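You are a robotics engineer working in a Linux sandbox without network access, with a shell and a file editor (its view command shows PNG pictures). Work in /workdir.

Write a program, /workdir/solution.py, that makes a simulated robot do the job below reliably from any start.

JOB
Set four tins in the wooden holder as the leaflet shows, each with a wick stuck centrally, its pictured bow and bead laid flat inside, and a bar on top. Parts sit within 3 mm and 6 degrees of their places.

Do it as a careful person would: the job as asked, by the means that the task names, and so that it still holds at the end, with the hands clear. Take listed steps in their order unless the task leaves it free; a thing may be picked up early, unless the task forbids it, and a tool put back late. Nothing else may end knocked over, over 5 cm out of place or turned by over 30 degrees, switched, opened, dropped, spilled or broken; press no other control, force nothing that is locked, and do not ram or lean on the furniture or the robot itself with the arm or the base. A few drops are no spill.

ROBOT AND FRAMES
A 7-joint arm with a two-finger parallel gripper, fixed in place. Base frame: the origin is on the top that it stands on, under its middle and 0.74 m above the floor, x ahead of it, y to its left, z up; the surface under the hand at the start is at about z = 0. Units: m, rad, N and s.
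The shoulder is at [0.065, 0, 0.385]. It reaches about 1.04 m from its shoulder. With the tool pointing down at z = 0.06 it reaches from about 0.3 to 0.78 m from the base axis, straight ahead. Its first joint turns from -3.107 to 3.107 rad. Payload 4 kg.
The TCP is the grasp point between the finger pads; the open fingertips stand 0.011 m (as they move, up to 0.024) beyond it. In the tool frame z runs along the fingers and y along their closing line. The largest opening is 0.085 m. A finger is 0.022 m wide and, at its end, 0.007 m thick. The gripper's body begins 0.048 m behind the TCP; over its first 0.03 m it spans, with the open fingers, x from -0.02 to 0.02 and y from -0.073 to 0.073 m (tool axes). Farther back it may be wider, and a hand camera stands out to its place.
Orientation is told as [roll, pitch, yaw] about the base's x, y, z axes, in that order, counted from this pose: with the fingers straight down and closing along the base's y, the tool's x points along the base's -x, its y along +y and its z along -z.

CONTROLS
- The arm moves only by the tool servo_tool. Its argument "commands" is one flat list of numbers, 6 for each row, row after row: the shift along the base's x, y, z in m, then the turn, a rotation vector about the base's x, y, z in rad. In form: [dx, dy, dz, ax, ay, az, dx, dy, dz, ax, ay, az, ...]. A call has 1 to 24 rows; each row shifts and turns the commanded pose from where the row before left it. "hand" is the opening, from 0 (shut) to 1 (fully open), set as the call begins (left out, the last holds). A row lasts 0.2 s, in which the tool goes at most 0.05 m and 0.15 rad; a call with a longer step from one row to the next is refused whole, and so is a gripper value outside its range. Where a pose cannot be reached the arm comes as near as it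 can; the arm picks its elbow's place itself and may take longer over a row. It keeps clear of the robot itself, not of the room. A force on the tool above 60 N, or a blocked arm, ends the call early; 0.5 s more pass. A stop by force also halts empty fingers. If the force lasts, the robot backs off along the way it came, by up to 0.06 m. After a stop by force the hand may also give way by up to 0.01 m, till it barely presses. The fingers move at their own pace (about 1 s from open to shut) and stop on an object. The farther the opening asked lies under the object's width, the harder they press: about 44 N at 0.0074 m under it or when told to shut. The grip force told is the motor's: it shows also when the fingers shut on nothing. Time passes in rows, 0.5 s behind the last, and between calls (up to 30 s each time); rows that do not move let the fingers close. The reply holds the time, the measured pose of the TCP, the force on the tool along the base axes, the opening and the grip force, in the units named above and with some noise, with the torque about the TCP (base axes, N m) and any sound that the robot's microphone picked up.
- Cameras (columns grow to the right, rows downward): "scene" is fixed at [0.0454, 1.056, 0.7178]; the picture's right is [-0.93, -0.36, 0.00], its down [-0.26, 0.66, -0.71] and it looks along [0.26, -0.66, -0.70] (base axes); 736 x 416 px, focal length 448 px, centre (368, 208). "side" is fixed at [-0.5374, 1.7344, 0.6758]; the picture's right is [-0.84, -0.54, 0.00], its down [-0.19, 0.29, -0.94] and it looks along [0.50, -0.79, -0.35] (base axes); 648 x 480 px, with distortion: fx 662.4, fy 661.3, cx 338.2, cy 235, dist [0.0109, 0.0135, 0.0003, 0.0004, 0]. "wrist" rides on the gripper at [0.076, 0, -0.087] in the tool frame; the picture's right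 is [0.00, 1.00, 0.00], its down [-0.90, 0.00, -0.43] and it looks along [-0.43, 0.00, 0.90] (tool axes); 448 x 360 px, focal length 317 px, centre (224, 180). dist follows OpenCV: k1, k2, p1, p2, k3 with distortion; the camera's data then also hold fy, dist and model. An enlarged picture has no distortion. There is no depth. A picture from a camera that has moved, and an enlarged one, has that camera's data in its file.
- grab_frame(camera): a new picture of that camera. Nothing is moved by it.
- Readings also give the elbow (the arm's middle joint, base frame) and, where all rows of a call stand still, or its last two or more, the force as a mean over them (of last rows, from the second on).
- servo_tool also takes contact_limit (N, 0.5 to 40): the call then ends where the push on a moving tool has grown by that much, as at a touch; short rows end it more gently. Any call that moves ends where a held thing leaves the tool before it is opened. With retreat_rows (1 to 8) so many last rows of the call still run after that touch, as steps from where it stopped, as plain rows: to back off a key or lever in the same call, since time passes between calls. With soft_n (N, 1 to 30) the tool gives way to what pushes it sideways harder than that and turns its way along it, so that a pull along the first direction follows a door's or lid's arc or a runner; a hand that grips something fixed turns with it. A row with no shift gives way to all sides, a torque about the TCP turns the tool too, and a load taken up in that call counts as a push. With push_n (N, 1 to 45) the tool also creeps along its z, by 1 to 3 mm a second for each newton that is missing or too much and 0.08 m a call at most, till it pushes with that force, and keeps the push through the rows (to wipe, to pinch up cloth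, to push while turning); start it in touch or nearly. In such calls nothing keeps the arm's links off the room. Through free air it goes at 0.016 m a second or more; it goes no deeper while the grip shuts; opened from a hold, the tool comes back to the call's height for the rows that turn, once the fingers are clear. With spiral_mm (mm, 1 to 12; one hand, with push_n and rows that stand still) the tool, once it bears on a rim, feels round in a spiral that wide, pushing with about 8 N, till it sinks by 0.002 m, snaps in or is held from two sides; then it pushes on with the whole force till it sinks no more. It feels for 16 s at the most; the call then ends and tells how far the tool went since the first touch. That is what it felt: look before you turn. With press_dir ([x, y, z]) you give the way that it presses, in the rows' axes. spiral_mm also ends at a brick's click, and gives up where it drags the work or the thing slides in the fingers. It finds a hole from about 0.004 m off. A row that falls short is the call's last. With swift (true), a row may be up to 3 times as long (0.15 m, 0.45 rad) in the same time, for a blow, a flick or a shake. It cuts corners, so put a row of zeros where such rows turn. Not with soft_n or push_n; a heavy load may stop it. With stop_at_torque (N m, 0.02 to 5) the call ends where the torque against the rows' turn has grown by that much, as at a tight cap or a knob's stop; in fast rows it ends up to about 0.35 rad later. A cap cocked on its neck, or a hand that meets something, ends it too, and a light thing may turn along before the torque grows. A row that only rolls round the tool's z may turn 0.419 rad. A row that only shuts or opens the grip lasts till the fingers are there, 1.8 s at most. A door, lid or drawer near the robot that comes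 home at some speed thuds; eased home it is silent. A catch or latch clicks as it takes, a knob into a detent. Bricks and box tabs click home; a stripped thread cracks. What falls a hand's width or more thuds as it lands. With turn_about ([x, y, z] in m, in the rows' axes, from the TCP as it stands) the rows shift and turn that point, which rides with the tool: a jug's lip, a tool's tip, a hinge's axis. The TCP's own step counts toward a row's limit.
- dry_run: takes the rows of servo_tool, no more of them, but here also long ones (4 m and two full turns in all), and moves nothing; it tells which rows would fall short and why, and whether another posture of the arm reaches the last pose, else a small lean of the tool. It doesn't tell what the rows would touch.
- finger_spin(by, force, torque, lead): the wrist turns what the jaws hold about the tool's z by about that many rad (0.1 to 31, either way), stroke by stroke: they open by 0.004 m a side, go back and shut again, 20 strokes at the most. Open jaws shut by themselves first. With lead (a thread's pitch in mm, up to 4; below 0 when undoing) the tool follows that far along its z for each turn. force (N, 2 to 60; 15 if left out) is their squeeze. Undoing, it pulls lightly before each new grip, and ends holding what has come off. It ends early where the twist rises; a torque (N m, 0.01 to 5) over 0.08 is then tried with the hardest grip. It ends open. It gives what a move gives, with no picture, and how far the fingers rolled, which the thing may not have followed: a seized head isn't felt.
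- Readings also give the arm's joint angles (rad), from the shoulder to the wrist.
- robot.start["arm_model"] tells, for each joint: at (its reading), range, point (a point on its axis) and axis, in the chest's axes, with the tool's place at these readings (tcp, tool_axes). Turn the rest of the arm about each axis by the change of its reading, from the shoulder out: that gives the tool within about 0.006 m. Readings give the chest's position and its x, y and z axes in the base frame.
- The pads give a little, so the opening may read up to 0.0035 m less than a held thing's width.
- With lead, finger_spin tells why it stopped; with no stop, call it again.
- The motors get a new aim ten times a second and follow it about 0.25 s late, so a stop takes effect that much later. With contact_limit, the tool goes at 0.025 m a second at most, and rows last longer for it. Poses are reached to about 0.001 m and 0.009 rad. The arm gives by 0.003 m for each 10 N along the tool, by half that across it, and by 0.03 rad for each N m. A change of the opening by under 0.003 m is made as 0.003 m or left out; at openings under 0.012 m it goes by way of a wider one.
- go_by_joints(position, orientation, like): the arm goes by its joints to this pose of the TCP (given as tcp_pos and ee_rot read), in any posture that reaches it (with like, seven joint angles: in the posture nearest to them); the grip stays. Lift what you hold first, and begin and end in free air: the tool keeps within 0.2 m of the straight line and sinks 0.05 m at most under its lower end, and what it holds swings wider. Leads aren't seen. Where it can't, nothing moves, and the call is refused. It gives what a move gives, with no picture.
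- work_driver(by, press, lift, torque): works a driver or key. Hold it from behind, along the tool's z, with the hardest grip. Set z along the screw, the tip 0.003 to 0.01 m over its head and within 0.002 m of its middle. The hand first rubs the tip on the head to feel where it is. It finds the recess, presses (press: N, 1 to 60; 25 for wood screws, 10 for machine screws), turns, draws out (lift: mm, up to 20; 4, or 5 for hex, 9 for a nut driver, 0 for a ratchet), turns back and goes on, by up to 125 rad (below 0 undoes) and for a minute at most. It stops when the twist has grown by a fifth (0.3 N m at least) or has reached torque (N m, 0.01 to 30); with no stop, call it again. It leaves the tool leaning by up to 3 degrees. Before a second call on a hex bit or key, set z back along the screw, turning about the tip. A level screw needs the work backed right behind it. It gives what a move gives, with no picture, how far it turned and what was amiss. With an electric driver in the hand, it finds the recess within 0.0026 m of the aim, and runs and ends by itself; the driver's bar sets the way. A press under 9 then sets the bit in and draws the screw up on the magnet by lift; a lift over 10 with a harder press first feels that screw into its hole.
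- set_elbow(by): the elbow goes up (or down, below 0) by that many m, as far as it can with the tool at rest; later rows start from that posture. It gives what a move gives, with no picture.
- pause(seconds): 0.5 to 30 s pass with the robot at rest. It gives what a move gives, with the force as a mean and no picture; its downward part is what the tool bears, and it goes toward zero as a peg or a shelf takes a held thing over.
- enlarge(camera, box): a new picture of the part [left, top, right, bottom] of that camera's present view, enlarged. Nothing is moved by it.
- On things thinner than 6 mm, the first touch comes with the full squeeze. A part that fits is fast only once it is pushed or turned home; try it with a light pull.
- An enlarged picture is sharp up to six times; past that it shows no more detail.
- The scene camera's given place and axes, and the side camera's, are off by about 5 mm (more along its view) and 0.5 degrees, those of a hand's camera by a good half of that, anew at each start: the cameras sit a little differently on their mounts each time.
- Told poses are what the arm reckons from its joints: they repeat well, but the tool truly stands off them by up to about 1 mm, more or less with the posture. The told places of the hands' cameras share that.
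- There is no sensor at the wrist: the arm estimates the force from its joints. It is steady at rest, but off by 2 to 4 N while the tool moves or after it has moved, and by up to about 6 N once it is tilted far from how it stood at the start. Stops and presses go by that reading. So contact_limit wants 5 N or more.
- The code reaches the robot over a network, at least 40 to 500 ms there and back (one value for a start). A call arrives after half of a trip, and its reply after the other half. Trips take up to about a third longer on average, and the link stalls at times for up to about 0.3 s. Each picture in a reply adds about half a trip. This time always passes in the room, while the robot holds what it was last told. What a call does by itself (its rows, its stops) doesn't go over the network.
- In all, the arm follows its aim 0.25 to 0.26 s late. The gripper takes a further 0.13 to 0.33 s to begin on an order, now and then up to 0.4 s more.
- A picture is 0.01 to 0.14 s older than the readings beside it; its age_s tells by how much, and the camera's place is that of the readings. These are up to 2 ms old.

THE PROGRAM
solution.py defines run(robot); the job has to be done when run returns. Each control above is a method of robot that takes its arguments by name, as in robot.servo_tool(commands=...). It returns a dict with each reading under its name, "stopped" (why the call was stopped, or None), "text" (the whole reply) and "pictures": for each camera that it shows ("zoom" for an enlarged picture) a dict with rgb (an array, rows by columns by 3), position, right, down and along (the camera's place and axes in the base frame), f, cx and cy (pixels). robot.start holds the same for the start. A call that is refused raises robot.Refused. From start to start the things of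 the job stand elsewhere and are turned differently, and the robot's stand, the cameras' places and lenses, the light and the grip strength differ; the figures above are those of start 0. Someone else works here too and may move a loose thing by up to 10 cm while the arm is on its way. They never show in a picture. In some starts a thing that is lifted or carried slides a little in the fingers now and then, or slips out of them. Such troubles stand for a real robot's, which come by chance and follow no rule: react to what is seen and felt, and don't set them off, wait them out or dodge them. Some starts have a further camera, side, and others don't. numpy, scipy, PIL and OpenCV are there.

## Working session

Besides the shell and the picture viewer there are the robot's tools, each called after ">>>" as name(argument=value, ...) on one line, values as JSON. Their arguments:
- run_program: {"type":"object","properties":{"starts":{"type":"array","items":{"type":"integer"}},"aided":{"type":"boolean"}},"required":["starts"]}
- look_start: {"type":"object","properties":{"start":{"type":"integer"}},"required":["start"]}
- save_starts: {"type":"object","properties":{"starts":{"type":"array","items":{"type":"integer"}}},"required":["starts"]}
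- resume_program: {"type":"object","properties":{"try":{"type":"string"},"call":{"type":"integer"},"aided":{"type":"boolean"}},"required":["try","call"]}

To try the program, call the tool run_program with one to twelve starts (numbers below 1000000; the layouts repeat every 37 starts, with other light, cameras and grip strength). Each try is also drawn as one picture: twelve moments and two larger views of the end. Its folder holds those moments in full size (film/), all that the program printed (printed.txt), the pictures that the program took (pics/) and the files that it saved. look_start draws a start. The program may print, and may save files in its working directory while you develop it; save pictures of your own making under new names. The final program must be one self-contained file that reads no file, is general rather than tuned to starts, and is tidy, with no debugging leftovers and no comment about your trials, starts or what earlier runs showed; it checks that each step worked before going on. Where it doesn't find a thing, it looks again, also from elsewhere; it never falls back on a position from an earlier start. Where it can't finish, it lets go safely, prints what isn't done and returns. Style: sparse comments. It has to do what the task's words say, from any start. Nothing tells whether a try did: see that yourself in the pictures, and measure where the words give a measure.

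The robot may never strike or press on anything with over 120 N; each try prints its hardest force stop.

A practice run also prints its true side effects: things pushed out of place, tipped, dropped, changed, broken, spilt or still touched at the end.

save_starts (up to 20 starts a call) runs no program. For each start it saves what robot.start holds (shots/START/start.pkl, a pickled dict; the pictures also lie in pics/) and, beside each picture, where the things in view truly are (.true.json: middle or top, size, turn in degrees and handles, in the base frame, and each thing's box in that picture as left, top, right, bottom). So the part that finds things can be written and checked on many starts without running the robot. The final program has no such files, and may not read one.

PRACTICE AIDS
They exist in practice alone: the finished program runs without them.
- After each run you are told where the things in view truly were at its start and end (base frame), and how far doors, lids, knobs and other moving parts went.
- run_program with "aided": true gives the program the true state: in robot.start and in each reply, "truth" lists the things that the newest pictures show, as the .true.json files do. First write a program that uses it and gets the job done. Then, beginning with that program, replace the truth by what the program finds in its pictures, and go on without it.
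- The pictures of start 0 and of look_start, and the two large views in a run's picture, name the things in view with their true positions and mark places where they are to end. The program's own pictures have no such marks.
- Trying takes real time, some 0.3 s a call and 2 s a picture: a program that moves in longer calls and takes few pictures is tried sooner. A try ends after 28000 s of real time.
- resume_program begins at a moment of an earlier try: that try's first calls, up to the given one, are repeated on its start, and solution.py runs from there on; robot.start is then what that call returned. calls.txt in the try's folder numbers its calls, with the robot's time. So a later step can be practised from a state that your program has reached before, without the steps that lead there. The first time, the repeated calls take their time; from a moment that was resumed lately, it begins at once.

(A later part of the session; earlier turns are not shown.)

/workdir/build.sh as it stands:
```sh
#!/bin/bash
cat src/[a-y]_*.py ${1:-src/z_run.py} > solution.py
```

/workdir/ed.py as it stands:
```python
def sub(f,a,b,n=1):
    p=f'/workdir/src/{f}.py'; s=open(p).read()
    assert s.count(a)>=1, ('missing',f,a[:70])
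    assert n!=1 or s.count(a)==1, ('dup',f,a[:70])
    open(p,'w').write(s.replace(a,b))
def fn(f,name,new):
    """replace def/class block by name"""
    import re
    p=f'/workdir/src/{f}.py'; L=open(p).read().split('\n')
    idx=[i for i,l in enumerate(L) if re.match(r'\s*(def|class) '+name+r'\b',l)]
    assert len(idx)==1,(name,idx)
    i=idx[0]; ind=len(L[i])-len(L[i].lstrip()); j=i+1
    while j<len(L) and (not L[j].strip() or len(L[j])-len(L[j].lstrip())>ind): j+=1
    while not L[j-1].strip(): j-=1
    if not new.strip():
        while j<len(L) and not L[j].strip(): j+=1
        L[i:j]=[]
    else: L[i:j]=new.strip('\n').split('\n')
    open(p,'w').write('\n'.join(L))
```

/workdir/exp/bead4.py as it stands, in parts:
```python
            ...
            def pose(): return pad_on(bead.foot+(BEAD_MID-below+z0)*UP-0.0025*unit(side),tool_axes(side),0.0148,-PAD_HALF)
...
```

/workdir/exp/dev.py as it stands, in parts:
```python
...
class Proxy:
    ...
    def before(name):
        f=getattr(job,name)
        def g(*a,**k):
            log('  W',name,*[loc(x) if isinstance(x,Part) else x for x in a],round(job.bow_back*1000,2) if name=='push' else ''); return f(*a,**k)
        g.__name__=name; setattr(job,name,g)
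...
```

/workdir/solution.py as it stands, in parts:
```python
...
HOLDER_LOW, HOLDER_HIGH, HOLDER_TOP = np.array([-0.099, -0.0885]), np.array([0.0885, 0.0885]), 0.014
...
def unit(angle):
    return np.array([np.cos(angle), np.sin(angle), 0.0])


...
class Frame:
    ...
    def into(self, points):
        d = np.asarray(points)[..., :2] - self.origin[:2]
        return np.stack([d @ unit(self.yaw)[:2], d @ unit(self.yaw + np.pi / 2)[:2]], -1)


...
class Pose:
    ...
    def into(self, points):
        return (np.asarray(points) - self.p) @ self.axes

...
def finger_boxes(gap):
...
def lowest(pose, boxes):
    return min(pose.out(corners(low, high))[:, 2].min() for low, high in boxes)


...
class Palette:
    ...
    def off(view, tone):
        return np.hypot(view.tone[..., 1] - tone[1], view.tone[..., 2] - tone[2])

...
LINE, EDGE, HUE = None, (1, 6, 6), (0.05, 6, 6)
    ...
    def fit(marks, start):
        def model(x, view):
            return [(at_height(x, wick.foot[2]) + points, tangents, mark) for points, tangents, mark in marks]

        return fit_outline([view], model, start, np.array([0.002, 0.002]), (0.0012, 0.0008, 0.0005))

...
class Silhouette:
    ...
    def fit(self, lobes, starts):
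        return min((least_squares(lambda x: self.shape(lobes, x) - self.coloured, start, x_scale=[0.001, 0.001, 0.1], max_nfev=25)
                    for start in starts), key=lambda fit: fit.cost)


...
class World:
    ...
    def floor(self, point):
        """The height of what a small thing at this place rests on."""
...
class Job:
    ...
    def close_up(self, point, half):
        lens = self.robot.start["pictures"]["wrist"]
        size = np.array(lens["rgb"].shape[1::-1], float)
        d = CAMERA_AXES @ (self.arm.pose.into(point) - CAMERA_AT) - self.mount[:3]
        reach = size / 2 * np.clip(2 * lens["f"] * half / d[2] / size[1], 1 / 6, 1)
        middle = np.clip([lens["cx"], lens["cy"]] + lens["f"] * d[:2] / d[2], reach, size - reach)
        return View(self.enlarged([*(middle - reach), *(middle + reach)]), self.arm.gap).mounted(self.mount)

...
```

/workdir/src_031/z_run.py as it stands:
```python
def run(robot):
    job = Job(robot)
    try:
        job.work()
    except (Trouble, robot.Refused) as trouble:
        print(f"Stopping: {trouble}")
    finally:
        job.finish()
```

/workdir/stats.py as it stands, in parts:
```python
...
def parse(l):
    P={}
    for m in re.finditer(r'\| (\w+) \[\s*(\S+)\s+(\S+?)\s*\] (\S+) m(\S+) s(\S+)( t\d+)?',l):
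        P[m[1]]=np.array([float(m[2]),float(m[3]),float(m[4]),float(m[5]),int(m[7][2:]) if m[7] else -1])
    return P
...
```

```bash
cd /workdir && awk 'length>136 {print FILENAME":"FNR": "$0}' src/*.py; grep -n "#\|\"\"\"" solution.py | cut -c1-170 | grep -iv "^.*----" | head -150
```

```text
src/d_find.py:218:             over, on = (np.sqrt((slid(view.tone, 0.7 * d) - slid(view.tone, -0.7 * d)) ** 2 @ np.float32(EDGE)) for d in (across, along))
src/d_find.py:239:         heights = np.array([np.max([slid(relief, spot * np.cos(slope) / grid.step * unit(yaw)[:2]) + depth * np.cos(slope) - spot * np.sin(slope)
src/d_find.py:517: ON_EDGE_LOBES = np.array([[0.0012, y, 0.0065, 0.0036, b, c, 0] for y, b, c in ((0, 0.0024, 0.003), (0.0063, 0.0052, 0.0055), (-0.0063, 0.0052, 0.0055))])
src/f_grips.py:100:                 pose = tips_at(pad_on(point, axes, 0.0023, low_corner(lean)), [wide if roll else 0.0023], floor + max(0.0, free - 0.003))
src/f_grips.py:161:             yield Grip(tips_at(pose, (wide, width), z), wide, width, width - doubt - 0.003, abs(lean) / 30 + abs(roll) / 8 + (shift / 0.028) ** 2,
src/g_job.py:124:             seen = self.measure(replace(part, foot=part.foot + off, flat=True), self.close_up(part.middle, 0.05) if kind == "bar" else view, tin)
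src/g_job.py:163:             seen = max(seen, self.refit(spot_near(view, tin.foot, FLOOR_R, part, self.world.palette), [view]), key=lambda fit: fit.score)
src/g_job.py:300:         keep(fitted([p for p in low if world.floor(p.foot) < HOLDER_TOP] + [p for p in high if world.floor(p.foot) > TRAY_FLOOR]), most=12)
src/g_job.py:507:         if part.lying and grip.pose.into(part.middle)[2] > 0 and not touched and lowest(grip.pose, finger_boxes(0.0023)) < self.world.floor(part.middle) + 0.001:
src/g_job.py:841:         start = self.handiest([pad_on(spot, tool_axes(along + flip), 0.0105, edge) for flip, edge in ((0, PAD_HALF), (np.pi, -PAD_HALF))])
src/g_job.py:978:                 back = next((back for back in backs if box_gap(pose.into(points + back), fingers[:2] + fingers[3:5]) > 0.003), backs[-1])
src/g_job.py:1049:                 seen = max(seen, self.refit(spot_near(views[0], expected, 0.035, part, world.palette), views), key=lambda fit: fit.score)
src/g_job.py:1203:             self.ghosts = [ghost for ghost in self.ghosts if ghost.kind != kind] + [ghost for ghost in self.ghosts if ghost.kind == kind][1:]
1:"""Sets four candle tins in their holder, each with a wick, a bow, a bead and a bar."""
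16:# Sizes in metres. The holder's x runs from a label to its pocket, its y along the bars.
30:    """A step did not work out."""
81:    """A place and a heading on the bench."""
96:    """A square raster about the origin of a frame; columns follow its x and rows its y."""
120:SPAN = 0.725  # from the shoulder to the wrist, with the elbow still a little bent
126:    """The TCP and the tool's axes (columns: camera side, closing line, fingers)."""
156:        """How far the camera is turned from pointing away from the robot."""
161:    """The camera to the heading `side`, the top of the hand leaning to the heading `toward`."""
167:    """How far the fingertips stand beyond the TCP."""
194:    """The pose from which the camera looks at a target; with slant 0 it looks straight down."""
200:    """How far the upper arm and the forearm lean from upright, with the elbow up."""
208:    """The fingers' direction along the forearm, below it and beside it."""
221:    """Poses from start to goal that go round the robot and spare the last joint its stop, so many to a row."""
270:        """Runs the rows, as far as the arm can follow them; tells why they were stopped, or None."""
295:        """Works off what is left between the TCP and its goal."""
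306:        """Creeps up to a goal along a level way: the joints stick and jump, least so when they go on slowly."""
316:        """Whether the upper arm or the forearm has rolled over, so that joints come near their stops."""
321:        """Rolls the arm back into its plain posture; the tool swings out a little and returns to its pose."""
351:    """A picture with its camera; for the hand's camera also the opening of the fingers."""
362:        """Allows for the camera sitting off its told place, and masks the fingers and the robot's stand."""
386:        """Pixels to the metre at a point."""
404:        """The image laid on a level grid at the height z."""
413:        """Brightness and two colour ratios, as logarithms: shade and exposure change only the first."""
419:    """One picture from two rows of two, with their exposures evened out."""
429:    """The mean of measure(view) over the views that see each cell, and their number."""
454:    """The best match of the wooden block with its four labels, and how good it is."""
471:    """The place of the highest score, between the cells, as (column, row), and that score."""
481:    """Masks of the bead's disc and of the bow's symbol on a label."""
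488:    """The pixel at the middle of a label, or None."""
506:    """From the labels: the hand camera's mounting error, the bench's height unless that is known, and the holder's frame."""
534:    foot: np.ndarray  # the middle of its underside
535:    yaw: float = 0.0  # along a bar; from a bow's tails to its knot
536:    axis: np.ndarray = field(default_factory=UP.copy)  # from a wick's tab to its tip
540:    flat: bool = True  # whether a bow, a bead or a bar is known to be right side up
541:    cornered: bool = False  # whether a bar can neither be gripped in the plain way nor be shoved
561:    """The tones of the bench, the wood, the labels' paper and their inks, in this light."""
595:        """Vivid or dark, and not by the print of a label."""
614:    """(row, column) of the local maxima above `least`, the best first."""
624:    """For each cell the best of score(local) over the yaws, and that yaw."""
660:    """Bows and beads with their middles near the height z, told apart by their shape."""
680:    """How much the middle stands out from both its sides, from 0 to 1."""
687:    """An upright line runs toward the point below the camera in every picture."""
707:    """Thin, level lines of about a wick's length; either end may be the tab."""
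732:    """The image with each pixel taken from so many columns and rows farther on."""
737:    """For twelve directions, where a picture shows the middle line of a bar, or a wick's stem away from the decoys."""
755:    """Bars or wicks as they may have come to rest, at any slope, on the holder and its tins."""
759:    else:  # counted from where it balances
790:    """Two unit vectors at right angles to an axis."""
804:    """A closed curve as points and tangents."""
812:    """Looks across an outline for a thin LINE, an EDGE or a change of HUE; gives pixels, normals and weights."""
843:    """Fits model(x, view), a list of (points, tangents, mark), to the pictures.
846:    """
874:    """The views that show a place, the steepest first."""
880:    """The axis tipped by two small angles."""
890:    """The wick as the pictures show it, scored by its tab and, unless the fingers hide that, its stem."""
902:    """An upright wick from above, halfway between its tip and its tab. The tip is the surer mark to find it by."""
922:    """Fits a lying wick's stem, then looks along its line for the tab and the tip."""
953:    """Where the first fit is poor, the stem may slope because it rests on an edge."""
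971:    """Finds a tin by its rim. The rim's gleam pulls that fit aside, so the edge of the floor refines it."""
986:    """Fits the edges of a bar's top and its hole."""
999:    """Points on a bar's edges, from its middle, each with its tangent, its two faces and whether it marks the face."""
1015:    """Fits a bar that may lie on any side and, unless it lies alone on the bench, may lean on something."""
1039:# Ellipsoids: middle (x, y, z), half-lengths, and turn about z. A bow's x runs from its tails to its knot.
1050:    """How far each ray lies inside the shape, from 0 to 1."""
1061:    """Points and tangents, from the part's foot, of its outline as a view shows it."""
1075:    """How well each tone matches a bow's or a bead's, from 0 to 1; a black one stands out only by being dark."""
1085:    """A bow or a bead, moved to the largest patch of its colour round a place."""
1101:    """How much of the floor of a tin is taken up by vivid or dark things."""
1109:    """Where pictures show the colour of a bow or a bead; wicks may stand before it."""
1134:    """On its back a bow holds its tails higher; it may also stand on its edge."""
1142:    """Fits a bow or a bead, by its colour and, in close-ups, its outline."""
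1170:    """Whether the grey floor shows through a bead's hole; a gleam is grey as well, but brighter."""
1181:    """The direction of a bead's hole, from (view, middle) pairs; straight down if it stands on its head.
1184:    """
1215:    """A pale-edged, flat rectangle of the given size, or None."""
1230:    """The middle of the leaflet's foot, with x pointing behind it, or None."""
1270:    """Points round all that a part hides from above."""
1279:    """The least distance of points from the boxes; below 0 inside one."""
1291:    """The holder, the tray, the loose parts and whatever else is in the hand's way."""
1301:        """Carves away all the space through which a camera has seen the bare top. Behind the holder that ends at a wall."""
1319:        if self.leaflet:  # the wall may look like the top, but the leaflet's easel stands close before it
1369:        """The height of what a small thing at this place rests on."""
1379:        """Points on all that stands on the bench besides a part."""
1386:        """The part as it rests on its floor, if it was seen upright and near that."""
1391:        """The heights of the holder and of what is in its place there, each point widened by a radius."""
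1399:        """Points on the labels and the rims, which look like wicks."""
1407:        """A function that tells how near the hand, with its load, comes to anything."""
1434:    wide: float  # the opening on the way in and out
1435:    width: float  # the opening on the part
1436:    squeeze: float  # the opening asked
1438:    direct: bool = False  # whether the part can go to its place in this grip
1439:    rights: bool = False  # whether the part is to be turned upright, or rolled over, in this grip
1440:    doubt: float = 0.0  # how far the width may be off
1441:    swing: float = 0.0  # how far the closing fingers turn the part
1449:    """The pose that brings a spot between the pads, `back` from their tips, to a point."""
1454:    """Tool axes leaning about the closing line, above 0 away from the camera, and then sideways by `roll`."""
1467:    """The pose that keeps the hand's hold on a part when that is at another place."""
1473:    """A part as it rests on the bare bench; a lying wick slopes down from its tab."""
1480:    """Where the top of a bow or a bar goes when that is rolled about its length."""
1485:    """The turn that stands a wick up or levels a bar, or that rolls a bow or a bar on to its next side."""
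1492:    """Grips by the two ends, with the hand leaning against the way of the roll."""
1500:    """A tin that is to be tipped out is taken with the hand leaning the other way."""
1527:                           + 3 * ramp(free, 0.003, 0.002))  # the pads ride up on a stem that lies flat
1537:    """The pads take the tips of the loops with their very edge, so that they fit into the tin."""
1550:    """The pads take the bead with a corner; an upright one so high that it hardly falls when they open above the bow.
1553:    """
1597:    """Grips askew on the near end of a bar that lies far out; it comes round as the fingers close."""
1609:    """Poses with the lowest end of the shut fingers at the foot of a part, each with a cost."""
1627:    """How near a pose takes the arm to its stops, or to rolling its forearm over."""
1639:# The places along the holder's x, from the middle of a pocket. The wick's tab tilts a bow that lies well over it,
1640:# so the wick and the bow each give way by a part of what is allowed.
1649:    """The part is still held, but no longer as it was taken."""
1653:    """The hand cannot get at a part where it lies."""
1657:    """A part that was put in its place is not to be seen there."""
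1670:        self.play = np.zeros((4, 3))  # how far each tin stands off the middle of its pocket
1671:        self.label_errors = np.zeros((4, 3))  # how far off its place the camera shows each label
1672:        self.bow_back = 0.0078  # how far behind a bow's middle the fingers meet it
1674:        self.lost = False  # whether things may lie elsewhere than they are known to
1677:        self.unchecked, self.jolted = set(), set()  # pockets to look into; pockets whose wick may have come loose
1715:        """The part as the hand's camera shows it from where the hand is."""
1724:        """Takes the camera to the handiest place over a point; gives the level part of its line of sight."""
1739:        """Close-ups of a place from several sides."""
1747:        """Looks straight down at pocket k and measures what is in it against its label; tells whether the tin holds litter."""
1787:        """A part that was lost sight of on its way to or from pocket k, as it would lie there."""
1794:        """A part of a pocket, from above; a bow or a bead is searched for all over the tin."""
1803:        """Pictures of the bench round the holder from well above everything; each call takes others."""
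1845:        """Finds the holder and calibrates the hand's camera on its labels; gives the pictures of the bench."""
1860:        """Maps the bench, with the calibration refined from near the holder."""
1878:        """The bench's height as the shut fingers feel it on the floors of the empty pockets, or None."""
1900:        """Maps the bench anew. What is not where it was may have fallen there, any side up."""
1911:        """Lists anew all the parts that are not in their places."""
1946:        """Sharp pictures of the holder from four sides, with the wicks and bars that are in their places masked."""
1970:        """Goes up to a height; where the arm meets something, it first comes nearer to its stand."""
1980:        """Goes to a pose no higher than the things on the way demand."""
2005:        """Goes along `way` to `last` before a pose and lines up with it there."""
2013:        """Goes down beside a pose and then sideways into it, to be exact along that way or the holder's x."""
2023:        """Goes on gently; tells whether that ended at a touch. A true touch stops the hand twice, or holds it back."""
2044:        """Where a part is to go in pocket k: halfway between what the pocket and what the tin ask for."""
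2059:        """How the part may end in pocket k, as (foot, yaw)."""
2066:        """The easiest of the poses that bring the part to one of the places, with its cost and place."""
2077:        """Looks at the tin of pocket k from where the hand is; what is in the tin goes with it."""
2089:        """The part and grip that promise the safest way to pocket k; with k None, to anywhere."""
2170:            # Its glue holds the tin's weight, but gives way to a shove.
2174:            # Near the pocket's wall the tab would catch under it.
2183:        """Where the held part would be if it had stayed as it was taken."""
2189:        """Looks at the held part; gives the pose that brings it to its place."""
2201:        """Opens the fingers by so much, and by more if they stay on the part."""
2211:        """Opens the fingers, unless they are empty, and draws them back."""
2220:        """Bare places on the bench with room all round, the handiest first."""
```

```bash
cd /workdir && cp solution.py /tmp/before.py && python - <<'E'
from ed import *
def br(f,a,b): sub(f,a,b)
br('d_find','''** 2 @ np.float32(EDGE)) for d in (across, along))''','''** 2 @ np.float32(EDGE))
                        for d in (across, along))''')
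br('d_find','''unit(yaw)[:2]) + depth * np.cos(slope) - spot * np.sin(slope)
''','''unit(yaw)[:2])
                                    + depth * np.cos(slope) - spot * np.sin(slope)
''')
br('d_find','''0.0036, b, c, 0] for y, b, c in''','''0.0036, b, c, 0]
                          for y, b, c in''')
br('f_grips','''[wide if roll else 0.0023], floor + max''','''[wide if roll else 0.0023],
                               floor + max''')
br('f_grips','''width - doubt - 0.003, abs(lean) / 30 + abs(roll) / 8''','''width - doubt - 0.003,
                       abs(lean) / 30 + abs(roll) / 8''')
br('g_job','''flat=True), self.close_up(part.middle, 0.05) if kind''','''flat=True),
                                self.close_up(part.middle, 0.05) if kind''')
br('g_job','''self.world.palette), [view]), key=lambda fit: fit.score)''','''self.world.palette), [view]),
                       key=lambda fit: fit.score)''')
br('g_job','''< HOLDER_TOP] + [p for p in high''','''< HOLDER_TOP]
                    + [p for p in high''')
br('g_job','''        if part.lying and grip.pose.into(part.middle)[2] > 0 and not touched and lowest(grip.pose, finger_boxes(0.0023)) < self.world.floor(part.middle) + 0.001:''','''        if (part.lying and grip.pose.into(part.middle)[2] > 0 and not touched
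                and lowest(grip.pose, finger_boxes(0.0023)) < self.world.floor(part.middle) + 0.001):''')
br('g_job','''0.0105, edge) for flip, edge in''','''0.0105, edge)
                               for flip, edge in''')
br('g_job','''fingers[:2] + fingers[3:5]) > 0.003), backs[-1])''','''fingers[:2] + fingers[3:5]) > 0.003),
                            backs[-1])''')
br('g_job','''world.palette), views), key=lambda fit: fit.score)''','''world.palette), views),
                           key=lambda fit: fit.score)''')
br('g_job','''            self.ghosts = [ghost for ghost in self.ghosts if ghost.kind != kind] + [ghost for ghost in self.ghosts if ghost.kind == kind][1:]''','''            self.ghosts = ([ghost for ghost in self.ghosts if ghost.kind != kind]
                           + [ghost for ghost in self.ghosts if ghost.kind == kind][1:])''')
E
./build.sh && python - <<'E'
import ast
print(ast.dump(ast.parse(open('/tmp/before.py').read()))==ast.dump(ast.parse(open('/workdir/solution.py').read())))
E
awk 'length>136' solution.py | wc -l; grep -n "open(\|pickle\|truth" solution.py; tail -12 solution.py; cp solution.py final_A.py
```

```text
True
0
        print("Not done: " + ", ".join(undone) if undone else "All four tins are ready.")


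def run(robot):
    job = Job(robot)
    try:
        job.get_bearings()
        job.work()
    except (Trouble, robot.Refused) as trouble:
        print(f"Stopping: {trouble}")
    finally:
        job.finish()
```

>>> run_program(starts=[32,33,34,35,36,300])

```text
start 32: the program ran to its end; ended at 1830 s after 1491 calls; force stops 0; side effects: none; picture: runs/112_start32/film.png
truly, at the start (base frame, m): unwicked tin middle [0.223, 0.636, 0.013], turned 124.0 degrees; tabbed wick middle [0.266, 0.235, 0.009], turned 0.0 degrees; puffy black bow middle [0.251, 0.297, 0.008], turned -80.0 degrees; large yellow bead middle [0.209, 0.251, 0.011], turned -90.0 degrees; wick bar middle [0.08, 0.643, 0.006], turned 22.0 degrees; unwicked tin middle [0.055, 0.411, 0.013], turned 4.0 degrees; tabbed wick middle [0.206, 0.147, 0.027], turned -135.0 degrees; puffy red bow middle [0.167, 0.297, 0.008], turned -105.0 degrees; large green bead middle [0.293, 0.251, 0.011], turned -90.0 degrees; wick bar middle [0.326, 0.613, 0.006], turned -95.0 degrees; unwicked tin middle [0.089, 0.712, 0.013], turned 85.0 degrees; tabbed wick middle [0.34, 0.291, 0.027], turned -114.0 degrees; puffy blue bow middle [0.293, 0.297, 0.008], turned -90.0 degrees; large pink bead middle [0.167, 0.251, 0.011], turned -90.0 degrees; wick bar middle [0.371, 0.697, 0.006], turned -71.0 degrees; unwicked tin middle [0.305, 0.768, 0.013], turned -97.0 degrees
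truly, at the end (base frame, m): unwicked tin middle [0.282, 0.493, 0.019], turned 112.0 degrees; tabbed wick middle [0.28, 0.408, 0.035], turned 64.0 degrees; puffy black bow middle [0.294, 0.494, 0.013], turned -88.0 degrees; large yellow bead middle [0.267, 0.494, 0.016], turned -149.0 degrees; wick bar middle [0.281, 0.494, 0.035], turned 91.0 degrees; unwicked tin middle [0.19, 0.493, 0.019], turned -11.0 degrees; tabbed wick middle [0.281, 0.493, 0.035], turned -70.0 degrees; puffy red bow middle [0.293, 0.407, 0.013], turned -89.0 degrees; large green bead middle [0.268, 0.408, 0.016], turned -148.0 degrees; wick bar middle [0.188, 0.493, 0.035], turned -89.0 degrees; unwicked tin middle [0.282, 0.407, 0.019], turned 60.0 degrees; tabbed wick middle [0.188, 0.493, 0.035], turned -69.0 degrees; puffy blue bow middle [0.201, 0.494, 0.013], turned -90.0 degrees; large pink bead middle [0.176, 0.494, 0.016], turned -122.0 degrees; wick bar middle [0.282, 0.408, 0.035], turned -89.0 degrees; unwicked tin middle [0.19, 0.407, 0.019], turned -99.0 degrees
All four tins are ready.

start 33: the program ran to its end; ended at 1839 s after 1317 calls; force stops 0; side effects: none; picture: runs/112_start33/film.png
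truly, at the start (base frame, m): unwicked tin middle [0.366, 0.78, 0.013], turned -178.0 degrees; tabbed wick middle [0.114, 0.406, 0.027], turned 83.0 degrees; puffy black bow middle [0.216, 0.299, 0.008], turned -75.0 degrees; large yellow bead middle [0.178, 0.25, 0.011], turned -85.0 degrees; wick bar middle [0.151, 0.591, 0.006], turned 161.0 degrees; unwicked tin middle [0.075, 0.693, 0.013], turned -143.0 degrees; tabbed wick middle [0.2, 0.497, 0.033], turned -80.0 degrees; puffy red bow middle [0.133, 0.292, 0.008], turned -100.0 degrees; large green bead middle [0.261, 0.256, 0.011], turned -85.0 degrees; wick bar middle [0.381, 0.677, 0.006], turned -82.0 degrees; unwicked tin middle [0.046, 0.494, 0.013], turned 47.0 degrees; tabbed wick middle [0.265, 0.489, 0.033], turned -150.0 degrees; puffy blue bow middle [0.258, 0.302, 0.008], turned -85.0 degrees; large pink bead middle [0.136, 0.246, 0.011], turned -85.0 degrees; wick bar middle [0.29, 0.619, 0.006], turned 26.0 degrees; unwicked tin middle [0.37, 0.414, 0.013], turned 29.0 degrees
truly, at the end (base frame, m): unwicked tin middle [0.189, 0.408, 0.019], turned -180.0 degrees; tabbed wick middle [0.188, 0.407, 0.035], turned 67.0 degrees; puffy black bow middle [0.294, 0.493, 0.013], turned -89.0 degrees; large yellow bead middle [0.269, 0.493, 0.016], turned -145.0 degrees; wick bar middle [0.281, 0.407, 0.035], turned 90.0 degrees; unwicked tin middle [0.19, 0.493, 0.019], turned -144.0 degrees; tabbed wick middle [0.28, 0.407, 0.035], turned -27.0 degrees; puffy red bow middle [0.293, 0.407, 0.013], turned -92.0 degrees; large green bead middle [0.267, 0.408, 0.016], turned -159.0 degrees; wick bar middle [0.188, 0.407, 0.035], turned -90.0 degrees; unwicked tin middle [0.282, 0.493, 0.019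], turned 17.0 degrees; tabbed wick middle [0.28, 0.493, 0.035], turned -129.0 degrees; puffy blue bow middle [0.202, 0.493, 0.013], turned -94.0 degrees; large pink bead middle [0.175, 0.494, 0.016], turned -161.0 degrees; wick bar middle [0.188, 0.493, 0.035], turned 90.0 degrees; unwicked tin middle [0.281, 0.408, 0.019], turned 43.0 degrees
All four tins are ready.

start 34: the program ran to its end; ended at 7703 s after 6126 calls; force stops 0; side effects: none; picture: runs/112_start34/film.png
truly, at the start (base frame, m): unwicked tin middle [0.382, 0.312, 0.013], turned -141.0 degrees; tabbed wick middle [0.497, 0.39, 0.027], turned -34.0 degrees; puffy black bow middle [0.494, 0.138, 0.008], turned -125.0 degrees; large yellow bead middle [0.431, 0.136, 0.011], turned -135.0 degrees; wick bar middle [0.894, 0.33, 0.006], turned 45.0 degrees; unwicked tin middle [0.664, 0.389, 0.013], turned -155.0 degrees; tabbed wick middle [0.575, 0.144, 0.015], turned -161.0 degrees; puffy red bow middle [0.434, 0.198, 0.008], turned -150.0 degrees; large green bead middle [0.491, 0.076, 0.011], turned -135.0 degrees; wick bar middle [0.735, 0.328, 0.006], turned 55.0 degrees; unwicked tin middle [0.662, 0.123, 0.013], turned -77.0 degrees; tabbed wick middle [0.354, 0.246, 0.027], turned 89.0 degrees; puffy blue bow middle [0.524, 0.109, 0.008], turned -135.0 degrees; large pink bead middle [0.402, 0.165, 0.011], turned -135.0 degrees; wick bar middle [0.867, 0.438, 0.006], turned 97.0 degrees; unwicked tin middle [0.609, 0.587, 0.013], turned 0.0 degrees
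truly, at the end (base frame, m): unwicked tin middle [0.589, 0.321, 0.019], turned -154.0 degrees; tabbed wick middle [0.653, 0.257, 0.035], turned -26.0 degrees; puffy black bow middle [0.316, 0.511, 0.004], turned -69.0 degrees; large yellow bead middle [0.258, 0.169, 0.007], turned 83.0 degrees; wick bar middle [0.463, 0.387, 0.006], turned -150.0 degrees; unwicked tin middle [0.654, 0.255, 0.019], turned -158.0 degrees; tabbed wick middle [0.592, 0.197, 0.035], turned 57.0 degrees; puffy red bow middle [0.602, 0.187, 0.013], turned -135.0 degrees; large green bead middle [0.584, 0.204, 0.016], turned 169.0 degrees; wick bar middle [0.762, 0.272, 0.006], turned 51.0 degrees; unwicked tin middle [0.593, 0.195, 0.019], turned -74.0 degrees; tabbed wick middle [0.527, 0.261, 0.035], turned 129.0 degrees; puffy blue bow middle [0.596, 0.312, 0.013], turned -134.0 degrees; large pink bead middle [0.58, 0.331, 0.016], turned -99.0 degrees; wick bar middle [0.867, 0.438, 0.006], turned 97.0 degrees; unwicked tin middle [0.528, 0.26, 0.019], turned -14.0 degrees
wick 2: the arm was stopped: stopped in row 2: the held thing left the tool; the commanded pose is now the measured one
wick 3: the grip on a wick failed
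wick 3: the hand is held back
wick 4: no wick was found
bow 1: the arm was stopped: stopped in row 20: the held thing left the tool; the commanded pose is now the measured one
bead 4: the arm was stopped: stopped in row 8: the held thing left the tool; the commanded pose is now the measured one
bead 4: the arm was stopped: stopped in row 5: the held thing left the tool; the commanded pose is now the measured one
bar 1: the grip on a bar failed
bar 2: the bar is not in its place
bead 2: the wick is not in its place
tin 2: a bead is not where it was
bow 2: the arm was stopped: stopped in row 12: the held thing left the tool; the commanded pose is now the measured one
bead 2: the bead has slid in the fingers
bar 2: the bar is not in its place
bow 2: something is in the way of a bead
bow 2: a bead is not where it was
bow 2: the grip on a bead failed
bow 2: a bead is not where it was
bow 2: a bow is out of reach
bow 2: no bow was found
bow 2: a bow is out of reach
bow 2: a bow is out of reach
bow 2: a bow is out of reach
bow 2: a bow is out of reach
bow 2: a bow is out of reach
Stopping: bow 2 could not be put in
Not done: bow 2, bead 2, bar 2, bar 3, bar 4

start 35: the program ran to its end; ended at 1652 s after 1203 calls; force stops 0; side effects: none; picture: runs/112_start35/film.png
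truly, at the start (base frame, m): unwicked tin middle [0.665, 0.392, 0.013], turned -66.0 degrees; tabbed wick middle [0.618, 0.076, 0.027], turned 109.0 degrees; puffy black bow middle [0.494, 0.138, 0.008], turned -125.0 degrees; large yellow bead middle [0.431, 0.136, 0.011], turned -135.0 degrees; wick bar middle [0.81, 0.343, 0.006], turned -30.0 degrees; unwicked tin middle [0.535, 0.436, 0.013], turned 31.0 degrees; tabbed wick middle [0.509, 0.342, 0.027], turned 63.0 degrees; puffy red bow middle [0.434, 0.197, 0.008], turned -150.0 degrees; large green bead middle [0.491, 0.076, 0.011], turned -135.0 degrees; wick bar middle [0.741, 0.215, 0.006], turned 88.0 degrees; unwicked tin middle [0.649, 0.596, 0.013], turned 33.0 degrees; tabbed wick middle [0.359, 0.23, 0.027], turned -93.0 degrees; puffy blue bow middle [0.524, 0.108, 0.008], turned -135.0 degrees; large pink bead middle [0.402, 0.165, 0.011], turned -135.0 degrees; wick bar middle [0.668, 0.155, 0.006], turned -178.0 degrees; unwicked tin middle [0.721, 0.488, 0.013], turned -64.0 degrees
truly, at the end (base frame, m): unwicked tin middle [0.655, 0.256, 0.019], turned -62.0 degrees; tabbed wick middle [0.654, 0.257, 0.035], turned 144.0 degrees; puffy black bow middle [0.663, 0.248, 0.013], turned -138.0 degrees; large yellow bead middle [0.644, 0.264, 0.016], turned 171.0 degrees; wick bar middle [0.527, 0.259, 0.035], turned 44.0 degrees; unwicked tin middle [0.589, 0.32, 0.019], turned 15.0 degrees; tabbed wick middle [0.526, 0.26, 0.035], turned 72.0 degrees; puffy red bow middle [0.601, 0.185, 0.013], turned -138.0 degrees; large green bead middle [0.583, 0.204, 0.016], turned 164.0 degrees; wick bar middle [0.654, 0.256, 0.035], turned 45.0 degrees; unwicked tin middle [0.528, 0.259, 0.019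], turned 15.0 degrees; tabbed wick middle [0.592, 0.196, 0.035], turned -102.0 degrees; puffy blue bow middle [0.597, 0.313, 0.013], turned -135.0 degrees; large pink bead middle [0.581, 0.33, 0.016], turned 146.0 degrees; wick bar middle [0.588, 0.321, 0.035], turned -135.0 degrees; unwicked tin middle [0.593, 0.194, 0.019], turned -83.0 degrees
All four tins are ready.

start 36: the program ran to its end; ended at 1507 s after 1234 calls; force stops 0; side effects: none; picture: runs/112_start36/film.png
truly, at the start (base frame, m): unwicked tin middle [0.924, 0.238, 0.013], turned -31.0 degrees; tabbed wick middle [0.484, -0.163, 0.027], turned 11.0 degrees; puffy black bow middle [0.431, -0.003, 0.008], turned -130.0 degrees; large yellow bead middle [0.369, -0.001, 0.011], turned -140.0 degrees; wick bar middle [0.582, 0.317, 0.006], turned -99.0 degrees; unwicked tin middle [0.392, 0.239, 0.013], turned 68.0 degrees; tabbed wick middle [0.306, 0.067, 0.027], turned 125.0 degrees; puffy red bow middle [0.377, 0.06, 0.008], turned -155.0 degrees; large green bead middle [0.423, -0.065, 0.011], turned -140.0 degrees; wick bar middle [0.71, 0.23, 0.006], turned 61.0 degrees; unwicked tin middle [0.527, 0.383, 0.013], turned 77.0 degrees; tabbed wick middle [0.469, -0.114, 0.027], turned -162.0 degrees; puffy blue bow middle [0.459, -0.036, 0.008], turned -140.0 degrees; large pink bead middle [0.342, 0.031, 0.011], turned -140.0 degrees; wick bar middle [0.611, 0.233, 0.006], turned -112.0 degrees; unwicked tin middle [0.698, 0.09, 0.013], turned -121.0 degrees
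truly, at the end (base frame, m): unwicked tin middle [0.457, 0.118, 0.019], turned 61.0 degrees; tabbed wick middle [0.521, 0.053, 0.035], turned 75.0 degrees; large yellow bead middle [0.574, 0.124, 0.016], turned -176.0 degrees; wick bar middle [0.522, 0.053, 0.035], turned -135.0 degrees; unwicked tin middle [0.583, 0.114, 0.019], turned 56.0 degrees; tabbed wick middle [0.456, 0.119, 0.035], turned 155.0 degrees; puffy red bow middle [0.53, 0.044, 0.013], turned -135.0 degrees; large green bead middle [0.512, 0.063, 0.016], turned -157.0 degrees; wick bar middle [0.518, 0.18, 0.035], turned 46.0 degrees; unwicked tin middle [0.519, 0.18, 0.019], turned 46.0 degrees; tabbed wick middle [0.517, 0.181, 0.035], turned -128.0 degrees; puffy blue bow middle [0.527, 0.171, 0.013], turned -136.0 degrees; large pink bead middle [0.508, 0.19, 0.016], turned -179.0 degrees; wick bar middle [0.583, 0.115, 0.035], turned -135.0 degrees; unwicked tin middle [0.522, 0.052, 0.019], turned -138.0 degrees; tabbed wick middle [0.582, 0.115, 0.035], turned -37.0 degrees
All four tins are ready.

start 300: the program ran to its end; ended at 2124 s after 1808 calls; force stops 0; side effects: none; picture: runs/112_start300/film.png
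truly, at the start (base frame, m): unwicked tin middle [0.274, 0.756, 0.013], turned 74.0 degrees; tabbed wick middle [0.417, 0.117, 0.027], turned 157.0 degrees; puffy black bow middle [0.251, 0.307, 0.008], turned -84.0 degrees; large yellow bead middle [0.205, 0.264, 0.011], turned -94.0 degrees; wick bar middle [0.523, 0.753, 0.006], turned -137.0 degrees; unwicked tin middle [0.1, 0.562, 0.013], turned 29.0 degrees; tabbed wick middle [0.408, 0.179, 0.004], turned -86.0 degrees; puffy red bow middle [0.167, 0.313, 0.008], turned -109.0 degrees; large green bead middle [0.289, 0.258, 0.011], turned -94.0 degrees; wick bar middle [0.338, 0.686, 0.006], turned -5.0 degrees; unwicked tin middle [0.199, 0.64, 0.013], turned -7.0 degrees; tabbed wick middle [0.405, 0.448, 0.027], turned -19.0 degrees; puffy blue bow middle [0.292, 0.304, 0.008], turned -94.0 degrees; large pink bead middle [0.163, 0.267, 0.011], turned -94.0 degrees; wick bar middle [0.419, 0.572, 0.006], turned 9.0 degrees; unwicked tin middle [0.423, 0.757, 0.013], turned -171.0 degrees
truly, at the end (base frame, m): unwicked tin middle [0.332, 0.407, 0.019], turned 60.0 degrees; tabbed wick middle [0.329, 0.493, 0.035], turned -117.0 degrees; puffy black bow middle [0.343, 0.493, 0.013], turned -91.0 degrees; large yellow bead middle [0.317, 0.493, 0.016], turned -151.0 degrees; wick bar middle [0.238, 0.407, 0.035], turned -90.0 degrees; unwicked tin middle [0.331, 0.493, 0.019], turned -3.0 degrees; tabbed wick middle [0.237, 0.407, 0.035], turned 26.0 degrees; puffy red bow middle [0.344, 0.407, 0.013], turned -91.0 degrees; large green bead middle [0.318, 0.407, 0.016], turned -136.0 degrees; wick bar middle [0.331, 0.408, 0.035], turned 91.0 degrees; unwicked tin middle [0.24, 0.493, 0.019],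 turned -7.0 degrees; tabbed wick middle [0.238, 0.493, 0.035], turned 25.0 degrees; puffy blue bow middle [0.251, 0.493, 0.013], turned -90.0 degrees; large pink bead middle [0.225, 0.494, 0.016], turned -179.0 degrees; wick bar middle [0.239, 0.492, 0.035], turned 90.0 degrees; unwicked tin middle [0.239, 0.407, 0.019], turned -168.0 degrees
wick 4: the arm was stopped: stopped in row 11: the held thing left the tool; the commanded pose is now the measured one
wick 4: the arm was stopped: stopped in row 1: the held thing left the tool; the commanded pose is now the measured one
wick 4: the arm was stopped: stopped in row 15: the held thing left the tool; the commanded pose is now the measured one
All four tins are ready.
```

```bash
cd /workdir && cmp solution.py final_A.py; ls runs/112_start34 | head; ls runs/112_start34/pics | wc -l; ls -la --time-style=full-iso runs/112_start*/film.png
```

```text
calls.txt
film
film.png
pics
printed.txt
solution.py
4728
-rw-r--r-- 1 agent agent 1544209 1970-01-01 00:00:00.000000000 +0000 runs/112_start300/film.png
-rw-r--r-- 1 agent agent 1584746 1970-01-01 00:00:00.000000000 +0000 runs/112_start32/film.png
-rw-r--r-- 1 agent agent 1508006 1970-01-01 00:00:00.000000000 +0000 runs/112_start33/film.png
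-rw-r--r-- 1 agent agent 1436444 1970-01-01 00:00:00.000000000 +0000 runs/112_start34/film.png
-rw-r--r-- 1 agent agent 1451982 1970-01-01 00:00:00.000000000 +0000 runs/112_start35/film.png
-rw-r--r-- 1 agent agent 1531486 1970-01-01 00:00:00.000000000 +0000 runs/112_start36/film.png
```

View /workdir/runs/112_start34/film.png

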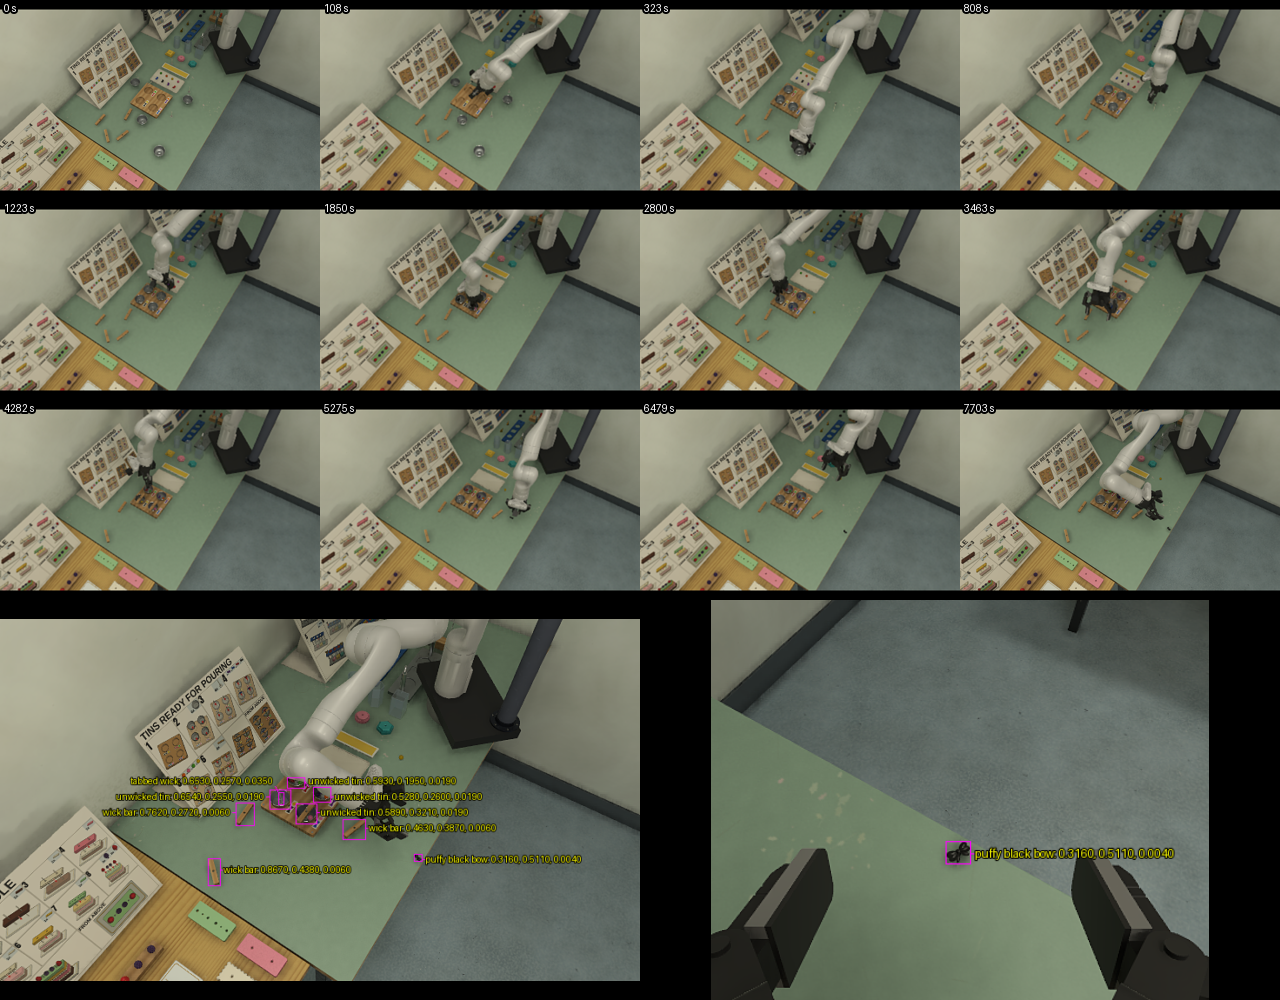

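```bash
cd /workdir && for r in 103 104 105 106 107 108 109; do echo -n "run $r: "; for d in runs/${r}_start*; do echo -n "$(grep -h '^real' $d/printed.txt 2>/dev/null | tail -1 | cut -d' ' -f2)/$(wc -l < $d/calls.txt) "; done; echo; done
python - <<'E'
import cv2,numpy as np
ims=[cv2.imread(f'runs/112_start{s}/film.png')[600:] for s in (32,33,35,36,300)]
cv2.imwrite('ends112.png',np.vstack(ims))
D={32:(0,[((282,493),(281,493),(294,494,-88),(267,494),(281,494,91)),((190,493),(188,493),(201,494,-90),(176,494),(188,493,-89)),((282,407),(280,408),(293,407,-89),(268,408),(282,408,-89))]),
33:(0,[((282,493),(280,493),(294,493,-89),(269,493),None),((190,493),None,(202,493,-94),(175,494),(188,493,90)),((281,408),(280,407),(293,407,-92),(267,408),(281,407,90)),((189,408),(188,407),None,None,(188,407,-90))]),
35:(-45,[((655,256),(654,257),(663,248,-138),(644,264),(654,256,45)),((589,320),None,(597,313,-135),(581,330),(588,321,-135)),((528,259),(526,260),None,None,(527,259,44)),((593,194),(592,196),(601,185,-138),(583,204),None)]),
36:(-45,[((457,118),(456,119),None,None,None),((583,114),(582,115),None,(574,124),(583,115,-135)),((519,180),(517,181),(527,171,-136),(508,190),(518,180,46)),((522,52),(521,53),(530,44,-135),(512,63),(522,53,-135))]),
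300:(0,[((332,407),None,(344,407,-91),(318,407),(331,408,91)),((331,493),(329,493),(343,493,-91),(317,493),None),((240,493),(238,493),(251,493,-90),(225,494),(239,492,90)),((239,407),(237,407),None,None,(238,407,-90))])}
for s,(yaw,P) in D.items():
    u=np.array([np.cos(np.radians(yaw)),np.sin(np.radians(yaw))]); off={};ang=0
    for tin,*parts in P:
        for n,x,p in zip(('wick','bow','bead','bar'),(0,9.35,-12.6,0),parts):
            if p:
                off[n]=max(off.get(n,0),round(float(np.linalg.norm(np.array(p[:2])-tin-x*u)),1))
                if len(p)>2: ang=max(ang,abs((p[2]-yaw)%180-90))
    print(s,off,'worst turn',ang)
E
cmp solution.py runs/112_start32/solution.py && echo same
```

```text
run 103: 416/698 362/698 
run 104: 354/573 308/574 
run 105: 93/140 78/137 
run 106: 326/564 284/570 
run 107: 1524/2548 1281/1891 647/1035 807/1280 1269/1962 1135/1301 
run 108: 1271/1619 728/1050 1069/1800 689/973 768/1127 1042/1476 
run 109: 1168/2013 1460/2465 946/1568 1347/2016 1504/2424 1070/1867 
32 {'wick': 2.2, 'bow': 2.8, 'bead': 2.6, 'bar': 2.0} worst turn 2
33 {'wick': 2.0, 'bow': 2.8, 'bead': 2.6, 'bar': 2.0} worst turn 4
35 {'wick': 2.2, 'bow': 2.8, 'bead': 2.3, 'bar': 1.4} worst turn 3
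36 {'wick': 2.2, 'bead': 2.4, 'bar': 1.0, 'bow': 2.8} worst turn 1
300 {'bow': 2.7, 'bead': 2.6, 'bar': 1.4, 'wick': 2.0} worst turn 1
same
```

View /workdir/ends112.png

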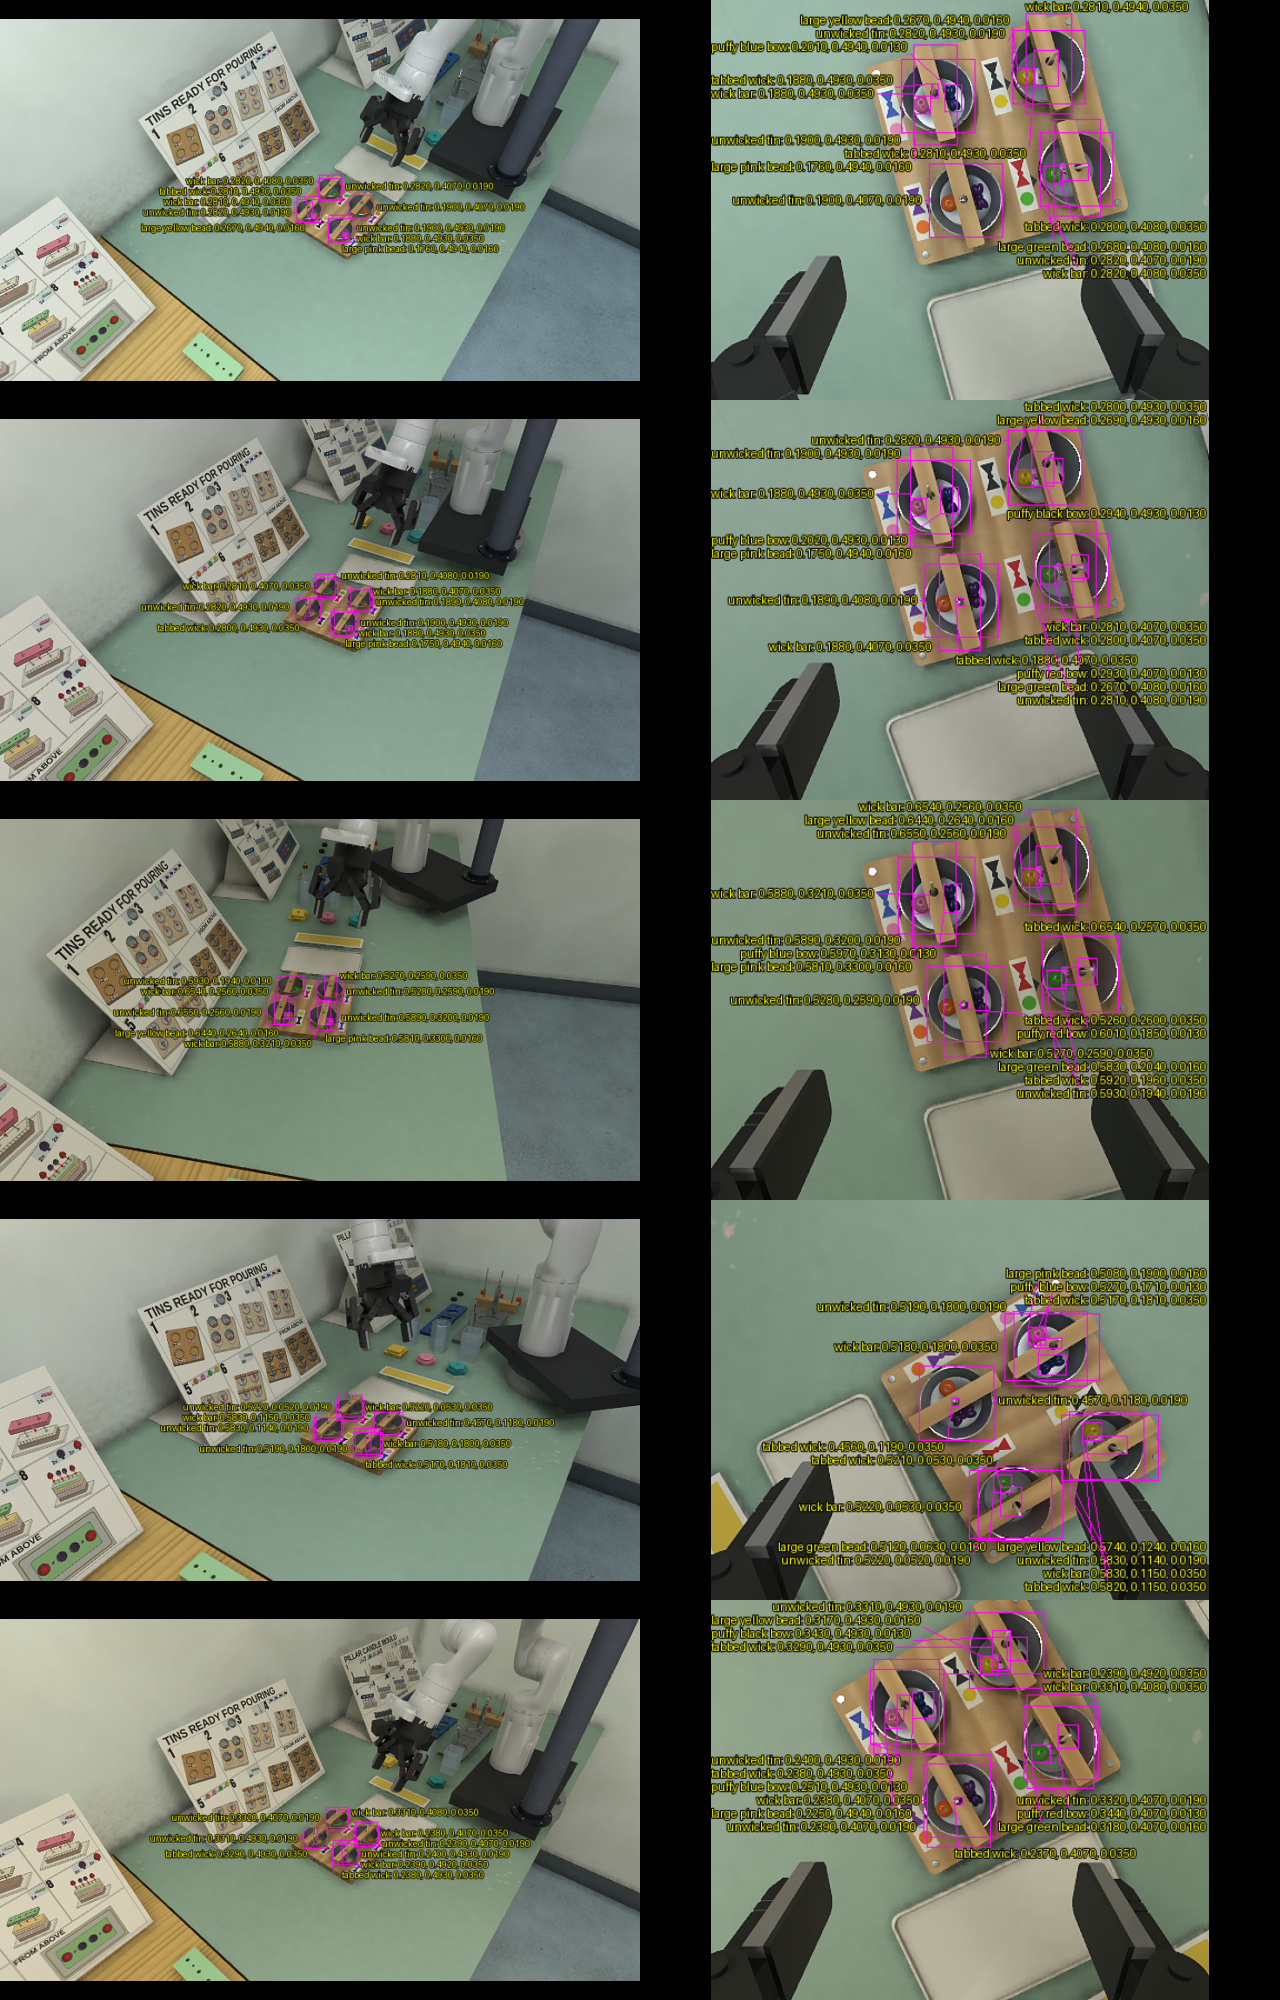

